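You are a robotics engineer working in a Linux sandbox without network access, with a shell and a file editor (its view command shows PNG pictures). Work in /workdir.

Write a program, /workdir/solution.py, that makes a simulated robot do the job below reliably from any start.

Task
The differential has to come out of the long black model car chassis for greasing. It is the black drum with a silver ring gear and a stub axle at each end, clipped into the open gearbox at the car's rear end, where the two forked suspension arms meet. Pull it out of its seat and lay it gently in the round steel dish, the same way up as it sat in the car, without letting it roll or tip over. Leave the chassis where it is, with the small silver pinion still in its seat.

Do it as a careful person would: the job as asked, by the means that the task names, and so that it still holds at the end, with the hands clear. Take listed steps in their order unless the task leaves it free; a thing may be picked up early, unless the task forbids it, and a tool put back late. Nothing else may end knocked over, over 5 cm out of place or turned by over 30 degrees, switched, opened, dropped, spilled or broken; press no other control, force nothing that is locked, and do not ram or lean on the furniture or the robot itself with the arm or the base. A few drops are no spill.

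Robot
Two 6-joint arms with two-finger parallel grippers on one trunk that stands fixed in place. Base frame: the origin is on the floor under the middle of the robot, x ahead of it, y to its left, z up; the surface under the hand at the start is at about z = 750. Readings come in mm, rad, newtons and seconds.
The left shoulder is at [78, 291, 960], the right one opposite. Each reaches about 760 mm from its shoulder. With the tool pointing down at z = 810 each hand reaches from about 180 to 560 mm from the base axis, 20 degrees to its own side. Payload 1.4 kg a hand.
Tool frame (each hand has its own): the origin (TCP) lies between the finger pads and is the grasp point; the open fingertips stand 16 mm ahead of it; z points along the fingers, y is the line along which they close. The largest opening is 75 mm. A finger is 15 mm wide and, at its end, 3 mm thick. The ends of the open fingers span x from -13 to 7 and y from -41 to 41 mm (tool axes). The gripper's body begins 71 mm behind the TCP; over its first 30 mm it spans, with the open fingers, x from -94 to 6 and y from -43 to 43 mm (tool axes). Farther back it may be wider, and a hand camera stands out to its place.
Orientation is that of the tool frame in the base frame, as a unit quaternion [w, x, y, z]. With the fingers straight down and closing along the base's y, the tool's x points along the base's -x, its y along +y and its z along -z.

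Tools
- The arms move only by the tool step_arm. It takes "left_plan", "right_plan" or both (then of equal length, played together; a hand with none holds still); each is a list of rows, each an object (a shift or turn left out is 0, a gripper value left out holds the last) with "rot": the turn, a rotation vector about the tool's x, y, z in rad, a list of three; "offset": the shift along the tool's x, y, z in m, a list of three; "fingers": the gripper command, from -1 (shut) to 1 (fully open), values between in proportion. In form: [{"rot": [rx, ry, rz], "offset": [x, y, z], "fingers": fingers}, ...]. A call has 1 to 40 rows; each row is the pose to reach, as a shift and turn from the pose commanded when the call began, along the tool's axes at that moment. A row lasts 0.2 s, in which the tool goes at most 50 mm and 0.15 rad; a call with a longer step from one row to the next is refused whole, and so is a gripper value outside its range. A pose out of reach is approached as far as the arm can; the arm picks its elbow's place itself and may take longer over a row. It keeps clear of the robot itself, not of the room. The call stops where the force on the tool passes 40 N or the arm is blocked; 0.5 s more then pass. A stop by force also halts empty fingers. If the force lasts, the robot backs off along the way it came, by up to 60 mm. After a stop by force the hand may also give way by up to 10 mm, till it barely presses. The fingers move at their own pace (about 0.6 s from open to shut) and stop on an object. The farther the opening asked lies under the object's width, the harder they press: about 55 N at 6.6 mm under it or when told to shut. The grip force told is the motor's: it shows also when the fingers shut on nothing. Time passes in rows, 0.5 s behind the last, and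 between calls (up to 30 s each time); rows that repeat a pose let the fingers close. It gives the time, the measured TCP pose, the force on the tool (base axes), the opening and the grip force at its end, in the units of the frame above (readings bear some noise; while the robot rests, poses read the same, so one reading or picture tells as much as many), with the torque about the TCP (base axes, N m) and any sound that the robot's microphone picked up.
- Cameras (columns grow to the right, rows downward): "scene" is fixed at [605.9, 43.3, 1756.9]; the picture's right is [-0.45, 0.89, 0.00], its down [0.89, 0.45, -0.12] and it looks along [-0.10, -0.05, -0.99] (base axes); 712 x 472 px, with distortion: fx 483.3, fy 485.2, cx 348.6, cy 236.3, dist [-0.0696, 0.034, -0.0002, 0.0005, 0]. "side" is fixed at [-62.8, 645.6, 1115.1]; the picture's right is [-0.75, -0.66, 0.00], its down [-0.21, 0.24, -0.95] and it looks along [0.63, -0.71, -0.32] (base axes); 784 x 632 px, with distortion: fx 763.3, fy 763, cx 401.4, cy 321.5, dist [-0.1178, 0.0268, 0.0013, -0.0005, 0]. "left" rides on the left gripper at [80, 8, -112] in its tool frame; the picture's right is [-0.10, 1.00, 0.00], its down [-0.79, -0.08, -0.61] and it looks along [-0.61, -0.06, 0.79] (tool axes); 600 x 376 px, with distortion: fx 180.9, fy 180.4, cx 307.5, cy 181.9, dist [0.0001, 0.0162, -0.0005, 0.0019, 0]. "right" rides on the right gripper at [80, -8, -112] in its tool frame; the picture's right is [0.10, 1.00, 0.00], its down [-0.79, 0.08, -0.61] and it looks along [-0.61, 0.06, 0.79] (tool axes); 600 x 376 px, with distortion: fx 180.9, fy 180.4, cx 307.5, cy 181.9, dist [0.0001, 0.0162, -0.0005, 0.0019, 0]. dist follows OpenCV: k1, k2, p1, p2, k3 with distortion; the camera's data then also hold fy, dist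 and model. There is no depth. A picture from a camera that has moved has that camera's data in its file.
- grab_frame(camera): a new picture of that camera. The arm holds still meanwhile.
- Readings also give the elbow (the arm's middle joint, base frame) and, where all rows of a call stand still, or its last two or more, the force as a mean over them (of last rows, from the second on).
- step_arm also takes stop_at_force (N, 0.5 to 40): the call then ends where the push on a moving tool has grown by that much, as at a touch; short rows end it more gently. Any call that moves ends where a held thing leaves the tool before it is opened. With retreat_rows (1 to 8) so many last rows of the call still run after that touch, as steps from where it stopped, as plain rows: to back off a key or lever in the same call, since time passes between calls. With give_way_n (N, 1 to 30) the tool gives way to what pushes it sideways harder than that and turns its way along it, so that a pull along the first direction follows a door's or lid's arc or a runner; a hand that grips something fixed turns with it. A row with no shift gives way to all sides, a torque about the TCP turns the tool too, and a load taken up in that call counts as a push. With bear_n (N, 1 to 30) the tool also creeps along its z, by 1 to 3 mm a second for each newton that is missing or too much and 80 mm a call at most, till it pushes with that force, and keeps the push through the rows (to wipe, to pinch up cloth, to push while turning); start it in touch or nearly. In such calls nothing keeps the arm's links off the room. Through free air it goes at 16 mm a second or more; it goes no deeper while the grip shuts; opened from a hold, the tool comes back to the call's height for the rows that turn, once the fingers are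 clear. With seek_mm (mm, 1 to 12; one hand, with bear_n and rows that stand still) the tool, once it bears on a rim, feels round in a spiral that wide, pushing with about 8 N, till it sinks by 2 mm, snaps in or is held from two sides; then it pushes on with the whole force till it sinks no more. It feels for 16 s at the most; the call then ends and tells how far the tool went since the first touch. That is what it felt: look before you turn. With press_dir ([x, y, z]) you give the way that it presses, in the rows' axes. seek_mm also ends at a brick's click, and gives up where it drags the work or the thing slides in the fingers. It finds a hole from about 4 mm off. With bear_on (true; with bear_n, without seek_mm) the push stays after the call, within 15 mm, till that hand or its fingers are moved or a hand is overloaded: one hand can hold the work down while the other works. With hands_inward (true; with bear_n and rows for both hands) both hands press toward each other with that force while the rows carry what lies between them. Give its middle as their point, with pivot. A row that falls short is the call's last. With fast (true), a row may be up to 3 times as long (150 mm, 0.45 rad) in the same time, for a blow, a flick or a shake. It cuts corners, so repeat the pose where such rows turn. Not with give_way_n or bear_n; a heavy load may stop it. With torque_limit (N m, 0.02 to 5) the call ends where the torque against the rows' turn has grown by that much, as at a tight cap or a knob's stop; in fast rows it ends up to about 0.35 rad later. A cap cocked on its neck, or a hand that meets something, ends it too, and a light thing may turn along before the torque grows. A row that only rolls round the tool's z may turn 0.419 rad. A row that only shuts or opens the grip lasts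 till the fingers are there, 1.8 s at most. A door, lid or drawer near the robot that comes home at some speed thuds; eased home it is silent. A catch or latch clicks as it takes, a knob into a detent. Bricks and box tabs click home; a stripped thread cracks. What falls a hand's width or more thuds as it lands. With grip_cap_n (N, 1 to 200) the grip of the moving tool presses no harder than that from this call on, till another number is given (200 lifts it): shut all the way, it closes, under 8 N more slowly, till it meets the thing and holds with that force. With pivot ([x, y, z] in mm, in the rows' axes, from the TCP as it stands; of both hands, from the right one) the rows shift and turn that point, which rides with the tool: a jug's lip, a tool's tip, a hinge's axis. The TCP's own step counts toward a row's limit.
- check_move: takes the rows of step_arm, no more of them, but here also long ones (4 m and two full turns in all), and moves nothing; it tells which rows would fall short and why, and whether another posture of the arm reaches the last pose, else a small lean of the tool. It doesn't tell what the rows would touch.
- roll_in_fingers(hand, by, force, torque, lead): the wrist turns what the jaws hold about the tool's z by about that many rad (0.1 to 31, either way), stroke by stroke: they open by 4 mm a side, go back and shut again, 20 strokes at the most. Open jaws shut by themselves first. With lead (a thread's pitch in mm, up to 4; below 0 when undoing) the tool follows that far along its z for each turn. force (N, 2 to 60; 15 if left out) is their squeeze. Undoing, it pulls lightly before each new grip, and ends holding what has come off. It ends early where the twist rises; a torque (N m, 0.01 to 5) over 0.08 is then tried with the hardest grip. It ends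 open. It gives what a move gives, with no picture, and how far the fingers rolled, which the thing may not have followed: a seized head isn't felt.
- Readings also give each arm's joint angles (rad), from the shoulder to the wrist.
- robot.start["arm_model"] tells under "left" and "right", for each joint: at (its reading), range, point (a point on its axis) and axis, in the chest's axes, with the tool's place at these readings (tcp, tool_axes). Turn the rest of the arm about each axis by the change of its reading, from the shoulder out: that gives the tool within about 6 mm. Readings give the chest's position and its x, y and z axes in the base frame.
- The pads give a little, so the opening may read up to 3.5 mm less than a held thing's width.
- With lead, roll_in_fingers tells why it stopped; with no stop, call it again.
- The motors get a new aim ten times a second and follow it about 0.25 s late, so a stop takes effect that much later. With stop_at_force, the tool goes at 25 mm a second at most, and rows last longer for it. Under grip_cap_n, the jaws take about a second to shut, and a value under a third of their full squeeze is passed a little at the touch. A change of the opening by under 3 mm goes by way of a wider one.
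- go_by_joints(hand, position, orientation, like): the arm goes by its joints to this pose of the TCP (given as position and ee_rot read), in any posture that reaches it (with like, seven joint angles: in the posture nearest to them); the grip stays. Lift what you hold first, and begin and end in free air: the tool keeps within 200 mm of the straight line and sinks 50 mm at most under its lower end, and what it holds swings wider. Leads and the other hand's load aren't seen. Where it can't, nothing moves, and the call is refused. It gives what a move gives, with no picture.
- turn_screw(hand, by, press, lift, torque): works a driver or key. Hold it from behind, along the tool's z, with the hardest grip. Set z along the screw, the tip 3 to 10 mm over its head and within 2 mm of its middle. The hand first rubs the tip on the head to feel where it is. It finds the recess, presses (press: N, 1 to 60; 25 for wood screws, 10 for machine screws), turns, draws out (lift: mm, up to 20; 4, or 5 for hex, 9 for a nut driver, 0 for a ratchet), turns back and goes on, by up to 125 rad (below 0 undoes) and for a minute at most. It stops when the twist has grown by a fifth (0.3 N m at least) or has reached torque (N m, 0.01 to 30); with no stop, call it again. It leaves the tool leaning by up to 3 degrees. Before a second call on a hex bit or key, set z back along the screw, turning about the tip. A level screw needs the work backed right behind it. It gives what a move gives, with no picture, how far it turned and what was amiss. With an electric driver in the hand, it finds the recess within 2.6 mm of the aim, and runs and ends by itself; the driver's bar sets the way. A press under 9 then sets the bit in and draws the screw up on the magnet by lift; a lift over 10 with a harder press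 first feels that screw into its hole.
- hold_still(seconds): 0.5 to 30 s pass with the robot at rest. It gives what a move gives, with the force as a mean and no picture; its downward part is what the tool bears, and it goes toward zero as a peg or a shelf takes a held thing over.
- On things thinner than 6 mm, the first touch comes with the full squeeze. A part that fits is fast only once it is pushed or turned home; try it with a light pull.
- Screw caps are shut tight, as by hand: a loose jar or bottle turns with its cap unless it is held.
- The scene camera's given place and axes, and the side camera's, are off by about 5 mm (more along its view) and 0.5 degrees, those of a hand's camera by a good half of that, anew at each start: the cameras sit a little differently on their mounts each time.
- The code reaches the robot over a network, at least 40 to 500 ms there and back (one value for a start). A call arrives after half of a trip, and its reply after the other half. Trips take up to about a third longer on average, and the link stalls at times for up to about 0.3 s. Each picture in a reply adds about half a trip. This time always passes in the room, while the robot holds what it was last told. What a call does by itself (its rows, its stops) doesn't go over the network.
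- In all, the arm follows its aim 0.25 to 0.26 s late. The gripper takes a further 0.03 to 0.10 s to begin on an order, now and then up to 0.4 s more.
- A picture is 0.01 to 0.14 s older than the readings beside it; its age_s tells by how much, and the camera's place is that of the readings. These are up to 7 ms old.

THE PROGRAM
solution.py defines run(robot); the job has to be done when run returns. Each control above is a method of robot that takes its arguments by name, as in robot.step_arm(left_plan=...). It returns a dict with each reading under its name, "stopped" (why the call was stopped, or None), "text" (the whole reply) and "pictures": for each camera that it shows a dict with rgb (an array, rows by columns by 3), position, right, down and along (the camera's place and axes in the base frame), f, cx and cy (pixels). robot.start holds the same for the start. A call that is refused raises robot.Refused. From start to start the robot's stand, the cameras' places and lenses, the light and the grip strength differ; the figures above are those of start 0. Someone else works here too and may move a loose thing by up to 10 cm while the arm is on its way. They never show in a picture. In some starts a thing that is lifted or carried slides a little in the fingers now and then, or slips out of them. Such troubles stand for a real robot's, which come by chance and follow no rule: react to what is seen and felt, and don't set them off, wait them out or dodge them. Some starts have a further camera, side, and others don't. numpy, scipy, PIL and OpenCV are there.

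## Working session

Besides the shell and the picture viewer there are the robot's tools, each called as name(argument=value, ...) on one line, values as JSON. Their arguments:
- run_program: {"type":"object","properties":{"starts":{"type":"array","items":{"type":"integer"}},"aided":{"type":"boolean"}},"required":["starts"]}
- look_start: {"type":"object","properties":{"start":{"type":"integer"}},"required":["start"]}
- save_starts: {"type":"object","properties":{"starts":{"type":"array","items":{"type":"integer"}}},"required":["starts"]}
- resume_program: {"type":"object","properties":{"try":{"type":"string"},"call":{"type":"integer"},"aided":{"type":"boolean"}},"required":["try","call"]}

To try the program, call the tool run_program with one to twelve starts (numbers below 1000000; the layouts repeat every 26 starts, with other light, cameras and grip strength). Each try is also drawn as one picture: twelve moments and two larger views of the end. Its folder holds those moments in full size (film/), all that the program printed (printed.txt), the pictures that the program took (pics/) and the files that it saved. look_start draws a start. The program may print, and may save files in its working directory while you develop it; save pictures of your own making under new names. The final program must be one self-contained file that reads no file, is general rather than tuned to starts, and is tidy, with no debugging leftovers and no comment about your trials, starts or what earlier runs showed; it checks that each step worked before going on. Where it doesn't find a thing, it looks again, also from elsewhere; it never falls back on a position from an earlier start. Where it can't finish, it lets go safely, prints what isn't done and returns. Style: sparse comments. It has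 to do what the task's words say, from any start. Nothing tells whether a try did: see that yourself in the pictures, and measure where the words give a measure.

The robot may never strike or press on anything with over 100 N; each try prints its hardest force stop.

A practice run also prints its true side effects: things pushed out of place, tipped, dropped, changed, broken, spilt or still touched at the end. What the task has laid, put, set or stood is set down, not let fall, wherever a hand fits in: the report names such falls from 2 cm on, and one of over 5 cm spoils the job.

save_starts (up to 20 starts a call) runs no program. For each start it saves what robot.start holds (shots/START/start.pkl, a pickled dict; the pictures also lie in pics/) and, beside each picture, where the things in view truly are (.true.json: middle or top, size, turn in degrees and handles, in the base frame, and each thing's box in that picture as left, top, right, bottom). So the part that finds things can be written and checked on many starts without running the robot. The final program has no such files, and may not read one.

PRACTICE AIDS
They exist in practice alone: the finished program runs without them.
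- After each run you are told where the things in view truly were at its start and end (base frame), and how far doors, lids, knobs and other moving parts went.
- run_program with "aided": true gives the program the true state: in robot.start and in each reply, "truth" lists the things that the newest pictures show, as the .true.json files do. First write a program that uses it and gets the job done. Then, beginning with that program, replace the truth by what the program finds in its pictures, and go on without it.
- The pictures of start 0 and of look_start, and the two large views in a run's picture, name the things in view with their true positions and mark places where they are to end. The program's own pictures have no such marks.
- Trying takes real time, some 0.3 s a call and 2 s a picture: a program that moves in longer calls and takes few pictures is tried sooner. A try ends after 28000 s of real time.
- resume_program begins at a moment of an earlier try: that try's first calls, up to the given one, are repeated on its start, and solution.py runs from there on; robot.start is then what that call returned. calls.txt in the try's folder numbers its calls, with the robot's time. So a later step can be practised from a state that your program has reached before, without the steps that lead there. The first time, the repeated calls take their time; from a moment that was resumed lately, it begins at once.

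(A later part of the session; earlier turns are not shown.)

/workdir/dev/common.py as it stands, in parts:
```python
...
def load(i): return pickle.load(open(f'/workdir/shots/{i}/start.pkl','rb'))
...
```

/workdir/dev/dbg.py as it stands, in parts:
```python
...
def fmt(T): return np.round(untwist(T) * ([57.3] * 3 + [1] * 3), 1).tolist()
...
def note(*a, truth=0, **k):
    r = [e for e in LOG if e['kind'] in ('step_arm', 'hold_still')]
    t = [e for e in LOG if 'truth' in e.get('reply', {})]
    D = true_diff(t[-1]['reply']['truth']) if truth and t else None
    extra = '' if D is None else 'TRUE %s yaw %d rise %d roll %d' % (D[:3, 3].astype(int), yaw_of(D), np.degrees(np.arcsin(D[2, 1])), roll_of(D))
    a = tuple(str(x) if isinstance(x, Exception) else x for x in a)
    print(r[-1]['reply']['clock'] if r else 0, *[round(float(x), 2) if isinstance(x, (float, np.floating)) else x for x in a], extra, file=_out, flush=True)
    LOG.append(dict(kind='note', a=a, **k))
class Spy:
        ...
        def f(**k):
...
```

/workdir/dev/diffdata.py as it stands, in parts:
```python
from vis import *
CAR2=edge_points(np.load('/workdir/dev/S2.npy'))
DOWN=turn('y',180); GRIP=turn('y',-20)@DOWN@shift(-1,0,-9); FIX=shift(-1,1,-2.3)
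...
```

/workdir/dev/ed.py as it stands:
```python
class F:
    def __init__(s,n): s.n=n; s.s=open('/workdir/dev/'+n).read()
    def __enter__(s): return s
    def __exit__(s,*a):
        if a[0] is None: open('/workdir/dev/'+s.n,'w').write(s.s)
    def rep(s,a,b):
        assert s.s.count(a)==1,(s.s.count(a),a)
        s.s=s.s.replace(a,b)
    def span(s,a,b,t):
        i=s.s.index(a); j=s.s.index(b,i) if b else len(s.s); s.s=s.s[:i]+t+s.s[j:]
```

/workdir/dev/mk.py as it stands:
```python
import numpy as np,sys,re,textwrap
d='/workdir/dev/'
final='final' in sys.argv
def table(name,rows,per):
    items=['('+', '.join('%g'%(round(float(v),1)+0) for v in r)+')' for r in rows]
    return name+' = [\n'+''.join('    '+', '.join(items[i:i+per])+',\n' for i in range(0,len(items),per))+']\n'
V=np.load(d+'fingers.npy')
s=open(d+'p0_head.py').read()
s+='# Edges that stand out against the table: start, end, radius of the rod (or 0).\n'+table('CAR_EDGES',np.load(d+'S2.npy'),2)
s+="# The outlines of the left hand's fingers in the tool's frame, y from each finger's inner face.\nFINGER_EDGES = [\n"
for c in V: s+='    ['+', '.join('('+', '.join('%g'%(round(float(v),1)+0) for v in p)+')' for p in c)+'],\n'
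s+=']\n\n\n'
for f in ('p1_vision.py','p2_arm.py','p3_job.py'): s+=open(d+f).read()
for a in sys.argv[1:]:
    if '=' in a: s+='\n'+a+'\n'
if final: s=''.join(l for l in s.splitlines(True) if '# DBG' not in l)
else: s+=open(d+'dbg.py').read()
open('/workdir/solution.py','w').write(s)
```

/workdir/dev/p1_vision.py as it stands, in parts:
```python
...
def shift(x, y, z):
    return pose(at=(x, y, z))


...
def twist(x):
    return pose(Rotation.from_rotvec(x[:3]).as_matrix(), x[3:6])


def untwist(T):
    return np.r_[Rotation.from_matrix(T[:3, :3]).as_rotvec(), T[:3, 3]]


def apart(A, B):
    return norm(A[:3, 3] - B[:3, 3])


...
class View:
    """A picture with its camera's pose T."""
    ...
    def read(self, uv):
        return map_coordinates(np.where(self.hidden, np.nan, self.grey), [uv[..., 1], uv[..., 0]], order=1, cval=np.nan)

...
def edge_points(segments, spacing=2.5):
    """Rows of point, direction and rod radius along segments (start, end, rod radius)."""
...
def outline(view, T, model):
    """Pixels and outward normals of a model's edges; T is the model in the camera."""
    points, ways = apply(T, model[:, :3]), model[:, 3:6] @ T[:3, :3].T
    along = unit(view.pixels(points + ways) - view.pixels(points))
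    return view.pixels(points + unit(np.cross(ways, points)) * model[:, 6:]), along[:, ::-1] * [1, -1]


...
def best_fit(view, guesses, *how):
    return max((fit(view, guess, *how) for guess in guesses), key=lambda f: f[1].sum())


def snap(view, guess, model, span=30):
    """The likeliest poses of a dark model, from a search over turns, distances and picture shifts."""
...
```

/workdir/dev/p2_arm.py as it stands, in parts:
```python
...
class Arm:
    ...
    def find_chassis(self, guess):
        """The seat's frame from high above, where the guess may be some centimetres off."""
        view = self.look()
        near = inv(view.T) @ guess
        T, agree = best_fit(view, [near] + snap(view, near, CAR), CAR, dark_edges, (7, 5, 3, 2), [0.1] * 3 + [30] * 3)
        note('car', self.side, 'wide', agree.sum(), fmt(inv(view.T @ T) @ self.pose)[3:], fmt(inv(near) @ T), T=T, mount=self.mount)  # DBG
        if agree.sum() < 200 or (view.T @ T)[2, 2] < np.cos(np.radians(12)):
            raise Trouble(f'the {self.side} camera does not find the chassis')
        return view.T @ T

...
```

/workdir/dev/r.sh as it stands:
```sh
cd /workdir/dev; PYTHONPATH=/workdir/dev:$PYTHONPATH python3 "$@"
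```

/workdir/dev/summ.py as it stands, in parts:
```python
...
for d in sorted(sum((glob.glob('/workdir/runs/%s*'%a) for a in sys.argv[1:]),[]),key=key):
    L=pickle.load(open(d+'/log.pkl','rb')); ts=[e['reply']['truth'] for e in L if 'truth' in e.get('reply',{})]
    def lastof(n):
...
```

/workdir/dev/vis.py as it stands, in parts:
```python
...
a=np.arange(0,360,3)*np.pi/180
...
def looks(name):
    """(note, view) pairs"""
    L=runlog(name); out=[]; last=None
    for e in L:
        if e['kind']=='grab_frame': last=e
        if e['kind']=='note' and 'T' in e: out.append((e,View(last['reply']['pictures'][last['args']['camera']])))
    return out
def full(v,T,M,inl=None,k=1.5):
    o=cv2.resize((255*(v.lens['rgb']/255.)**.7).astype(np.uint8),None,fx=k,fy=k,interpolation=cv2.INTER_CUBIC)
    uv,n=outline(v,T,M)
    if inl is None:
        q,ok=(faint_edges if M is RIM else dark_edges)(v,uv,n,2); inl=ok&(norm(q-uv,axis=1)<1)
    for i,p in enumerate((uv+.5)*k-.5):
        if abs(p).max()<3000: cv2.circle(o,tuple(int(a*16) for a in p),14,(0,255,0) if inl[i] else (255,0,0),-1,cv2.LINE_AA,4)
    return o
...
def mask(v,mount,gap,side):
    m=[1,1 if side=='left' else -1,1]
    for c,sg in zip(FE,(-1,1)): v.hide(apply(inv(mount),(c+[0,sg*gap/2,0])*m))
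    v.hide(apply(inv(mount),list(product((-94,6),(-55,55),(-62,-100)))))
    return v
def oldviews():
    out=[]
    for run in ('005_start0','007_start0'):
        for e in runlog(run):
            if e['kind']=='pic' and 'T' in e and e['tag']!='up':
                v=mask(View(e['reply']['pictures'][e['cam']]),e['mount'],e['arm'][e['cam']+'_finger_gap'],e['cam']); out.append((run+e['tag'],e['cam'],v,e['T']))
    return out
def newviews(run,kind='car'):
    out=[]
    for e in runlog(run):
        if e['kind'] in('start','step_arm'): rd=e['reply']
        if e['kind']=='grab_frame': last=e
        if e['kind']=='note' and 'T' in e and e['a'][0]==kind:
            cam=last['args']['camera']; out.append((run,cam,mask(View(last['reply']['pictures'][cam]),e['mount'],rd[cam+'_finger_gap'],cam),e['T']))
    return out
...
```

```bash
cd /workdir; cat > /tmp/w2.py <<'E'
from vis import *
import re,os,sys
from multiprocessing import Pool
cv2.setNumThreads(1)
CAR=edge_points(np.load('/workdir/dev/S2.npy'))
V=[]
for d in sorted(glob.glob('/workdir/runs/03[01]*')):
    L=pickle.load(open(d+'/log.pkl','rb')); n=0
    for e in L:
        if e['kind'] in('start','step_arm'): rd=e['reply']
        if e['kind']=='grab_frame': last=e
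        if e['kind']=='note' and e['a'][0]=='car' and e['a'][2]=='wide' and e['a'][3]>=200:
            cam=last['args']['camera']; V.append((d[-11:],cam,mask(View(last['reply']['pictures'][cam]),e['mount'],rd[cam+'_finger_gap'],cam),e['T']))
def snap2(view, guess, model, span, scales):
    level = np.log(np.clip(view.grey / view.white, 0.15, 0.7))
    slopes = np.gradient(cv2.GaussianBlur(level, (0, 0), 2))
    gy, gx = [np.pad(g * ~view.hidden, 4 * span)[::2, ::2].copy() for g in slopes]
    size, found = 2 * span + 1, []
    for angles in product(range(-8, 9, 4), range(-8, 9, 4), range(-9, 10, 3)):
        for scale in scales:
            T = guess @ twist(np.r_[np.radians(angles), 0, 0, 0])
            T[:3, 3] *= scale
            uv, normals = outline(view, T, model)
            cells = np.round(uv / 2).astype(int) + span
            keep = np.unique(cells[:, 0] // 2 * 4096 + cells[:, 1] // 2, return_index=True)[1]
            keep = keep[((cells[keep] >= 0) & (cells[keep] <= np.subtract(gx.shape[::-1], size))).all(1)]
            score = np.zeros((size, size), np.float32)
            for (u, v), (nu, nv) in zip(cells[keep].tolist(), normals[keep].tolist()):
                score += nu * gx[v:v + size, u:u + size] + nv * gy[v:v + size, u:u + size]
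            _, top, _, at = cv2.minMaxLoc(score / np.sqrt(len(keep) + 1))
            found.append((top, shift(*(2 * np.subtract(at, span) * T[2, 3] / view.lens['f']), 0) @ T))
    return [T for _, T in sorted(found, key=lambda f: -f[0])[:16]]
def one(i):
    name,cam,v,T=V[i%len(V)]; rg=np.random.default_rng(i)
    e=np.r_[np.radians(rg.normal(size=3)*2.8),rg.normal(size=3)*22]
    near=T@inv(twist(e)); out=[]
    def go(near,span,sc): return best_fit(v,[near]+snap2(v,near,CAR,span,sc),CAR,dark_edges,(7,5,3,2),[0.1]*3+[30]*3)
    t=time.time(); a=go(near,30,1.07**np.arange(-3,4)); t1=time.time()-t
    t=time.time(); b=go(near,42,1.07**np.arange(-5,6)); t2=time.time()-t
    c=a if a[1].sum()>=200 else go(a[0],30,1.07**np.arange(-3,4))
    return name,cam,(e*([57.3]*3+[1]*3)).round(0),[(int(r[1].sum()),round(apart(r[0],T))) for r in (a,b,c)],round(t1,1),round(t2,1)
with Pool(2) as p: R=p.map(one,range(2*len(V)))
for r in R:
    if any(x[0]<200 or x[1]>6 for x in r[3]): print(r)
print(len(R),[sum(r[3][k][0]>=200 for r in R) for k in range(3)],R[0][-2:])
E
time bash dev/r.sh /tmp/w2.py
```

```text
('031_start57', 'left', array([  2.,   1.,  -0., -51.,   9., -47.]), [(290, 0), (137, 12), (290, 0)], 1.8, 3.3)
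('030_start51', 'left', array([ -2.,   0.,  -5., -43., -31., -18.]), [(131, 11), (131, 11), (254, 0)], 1.9, 3.6)
('031_start55', 'right', array([ -3.,  -1.,   3.,  38., -11.,  28.]), [(264, 0), (204, 9), (264, 0)], 2.0, 3.7)
72 [71, 70, 72] (1.7, 3.1)
real	3m23.075s
user	6m34.192s
sys	0m0.352s
```

```bash
cd /workdir; cat > /tmp/w3.py <<'E'
src=open('/tmp/w2.py').read()
exec(src[:src.index('V=[]')]); exec(src[src.index('def snap2'):src.index('def one')])
L=pickle.load(open('/workdir/runs/031_start59/log.pkl','rb')); ims=[]
for e in L:
    if e['kind'] in('start','step_arm'): rd=e['reply']
    if e['kind']=='grab_frame': last=e
    if e['kind']=='note' and e['a'][0]=='car' and e['a'][2]=='wide' and e['a'][1]=='right':
        cam='right'; v=mask(View(last['reply']['pictures'][cam]),e['mount'],rd[cam+'_finger_gap'],cam); T=e['T']
        x=np.array(e['a'][5]); near=T@inv(twist(x/([57.3]*3+[1]*3)))
        def go(near,span,sc): return best_fit(v,[near]+snap2(v,near,CAR,span,sc),CAR,dark_edges,(7,5,3,2),[0.1]*3+[30]*3)
        a=go(near,30,1.07**np.arange(-3,4)); b=go(near,42,1.07**np.arange(-5,6)); c=go(a[0],30,1.07**np.arange(-3,4))
        print(near[:3,3],[(r[1].sum(),untwist(inv(near)@r[0])*([57.3]*3+[1]*3),r[0][:3,3]) for r in (a,b,c)])
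        ims.append(np.hstack([full(v,near,CAR,np.zeros(len(CAR),bool),1),full(v,c[0],CAR,c[1],1)]))
cv2.imwrite('/tmp/o.png',np.vstack(ims)[...,::-1])
E
time bash dev/r.sh /tmp/w3.py
```

```text
[-65.  -76.8 217.5] [(np.int64(86), array([ 1. , -3.6, -3.7, -0.8, 26.7, 42.2]), array([-19.4, -83.9, 198.4])), (np.int64(86), array([ 1. , -3.6, -3.7, -0.8, 26.7, 42.2]), array([-19.4, -83.9, 198.4])), (np.int64(205), array([ 3.6, -4.5, -0.5,  6.9, 30.8, 36.7]), array([-19.6, -89.9, 206.9]))]
[-74.1 -82.  220.5] [(np.int64(104), array([ 1.9,  3.7, -2.3,  2.8, 32.3, 35.9]), array([-30.3, -96.6, 205.8])), (np.int64(104), array([ 1.9,  3.7, -2.3,  2.8, 32.3, 35.9]), array([-30.3, -96.6, 205.8])), (np.int64(227), array([ 3.6, -4.4, -0.4,  7.9, 31.3, 36.6]), array([-28.2, -95.3, 210.5]))]
[-84.6 -87.7 224.4] [(np.int64(124), array([ 7.4,  7.1, -3.9, -0.7, 30.6, 48.5]), array([-32.3, -95.5, 202.4])), (np.int64(124), array([ 7.4,  7.1, -3.9, -0.7, 30.6, 48.5]), array([-32.3, -95.5, 202.4])), (np.int64(259), array([ 3.7, -4.4, -0.4,  9.5, 31.6, 37.1]), array([ -37.6, -101.1,  215.6]))]
real	0m23.390s
user	0m23.272s
sys	0m0.287s
```

View /tmp/o.png

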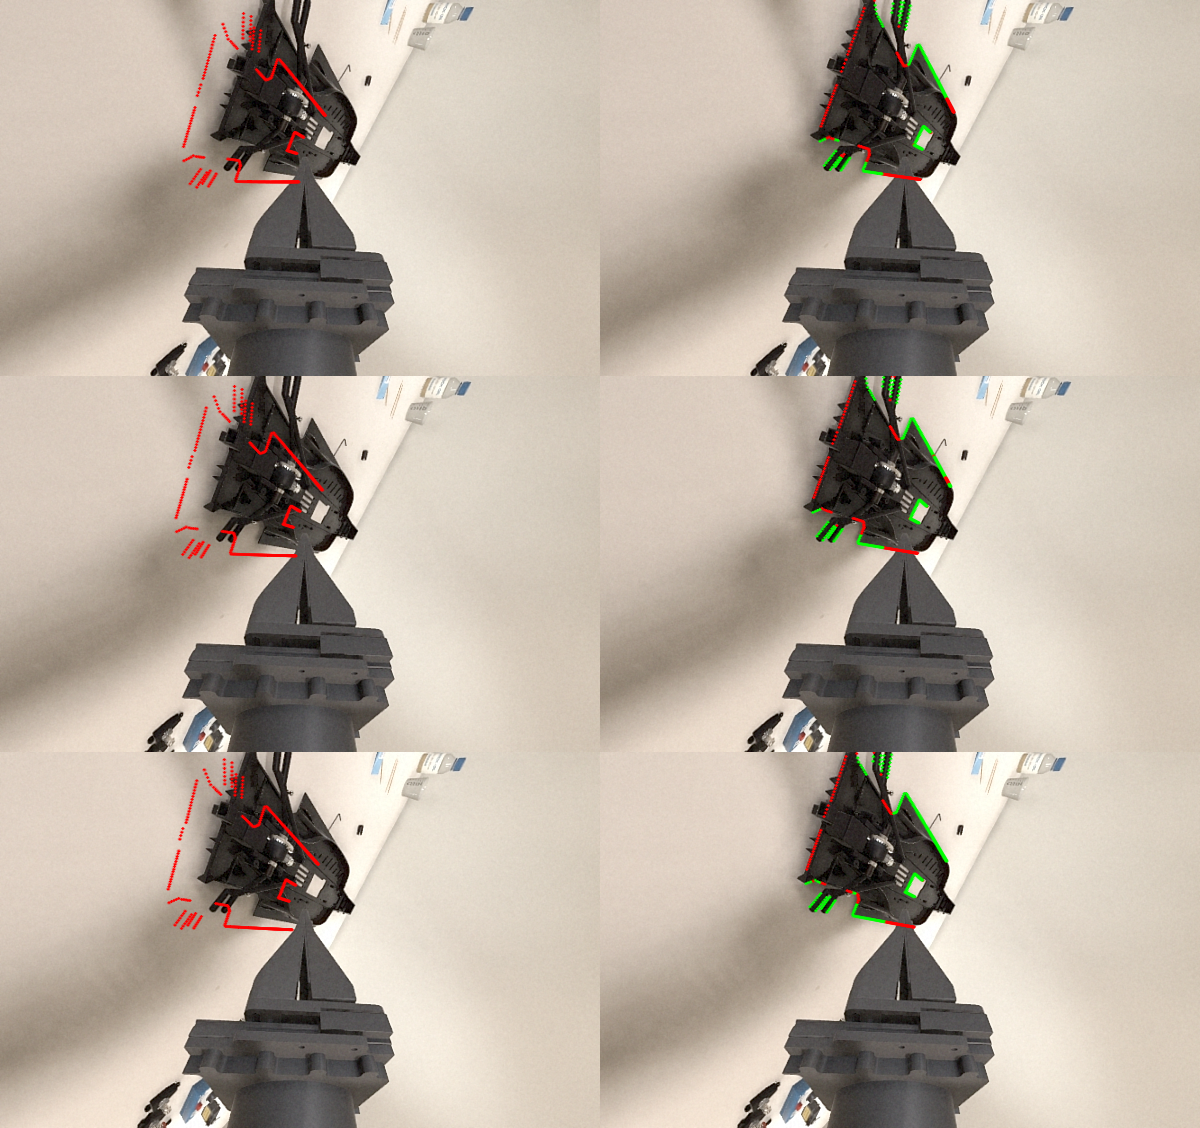

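```bash
cd /workdir; cat > /tmp/e.py <<'E'
from ed import F
with F('p2_arm.py') as f:
    f.rep("""        near = inv(view.T) @ guess
        T, agree = best_fit(view, [near] + snap(view, near, CAR), CAR, dark_edges, (7, 5, 3, 2), [0.1] * 3 + [30] * 3)
        note('car', self.side, 'wide', agree.sum(), fmt(inv(view.T @ T) @ self.pose)[3:], fmt(inv(near) @ T),""",
"""        T = inv(view.T) @ guess
        for _ in range(2):
            T, agree = best_fit(view, [T] + snap(view, T, CAR), CAR, dark_edges, (7, 5, 3, 2), [0.1] * 3 + [30] * 3)
        note('car', self.side, 'wide', agree.sum(), fmt(inv(view.T @ T) @ self.pose)[3:], fmt(inv(guess) @ view.T @ T),""")
E
bash dev/r.sh /tmp/e.py; cd dev; python3 mk.py
```

```text
(no output)
```

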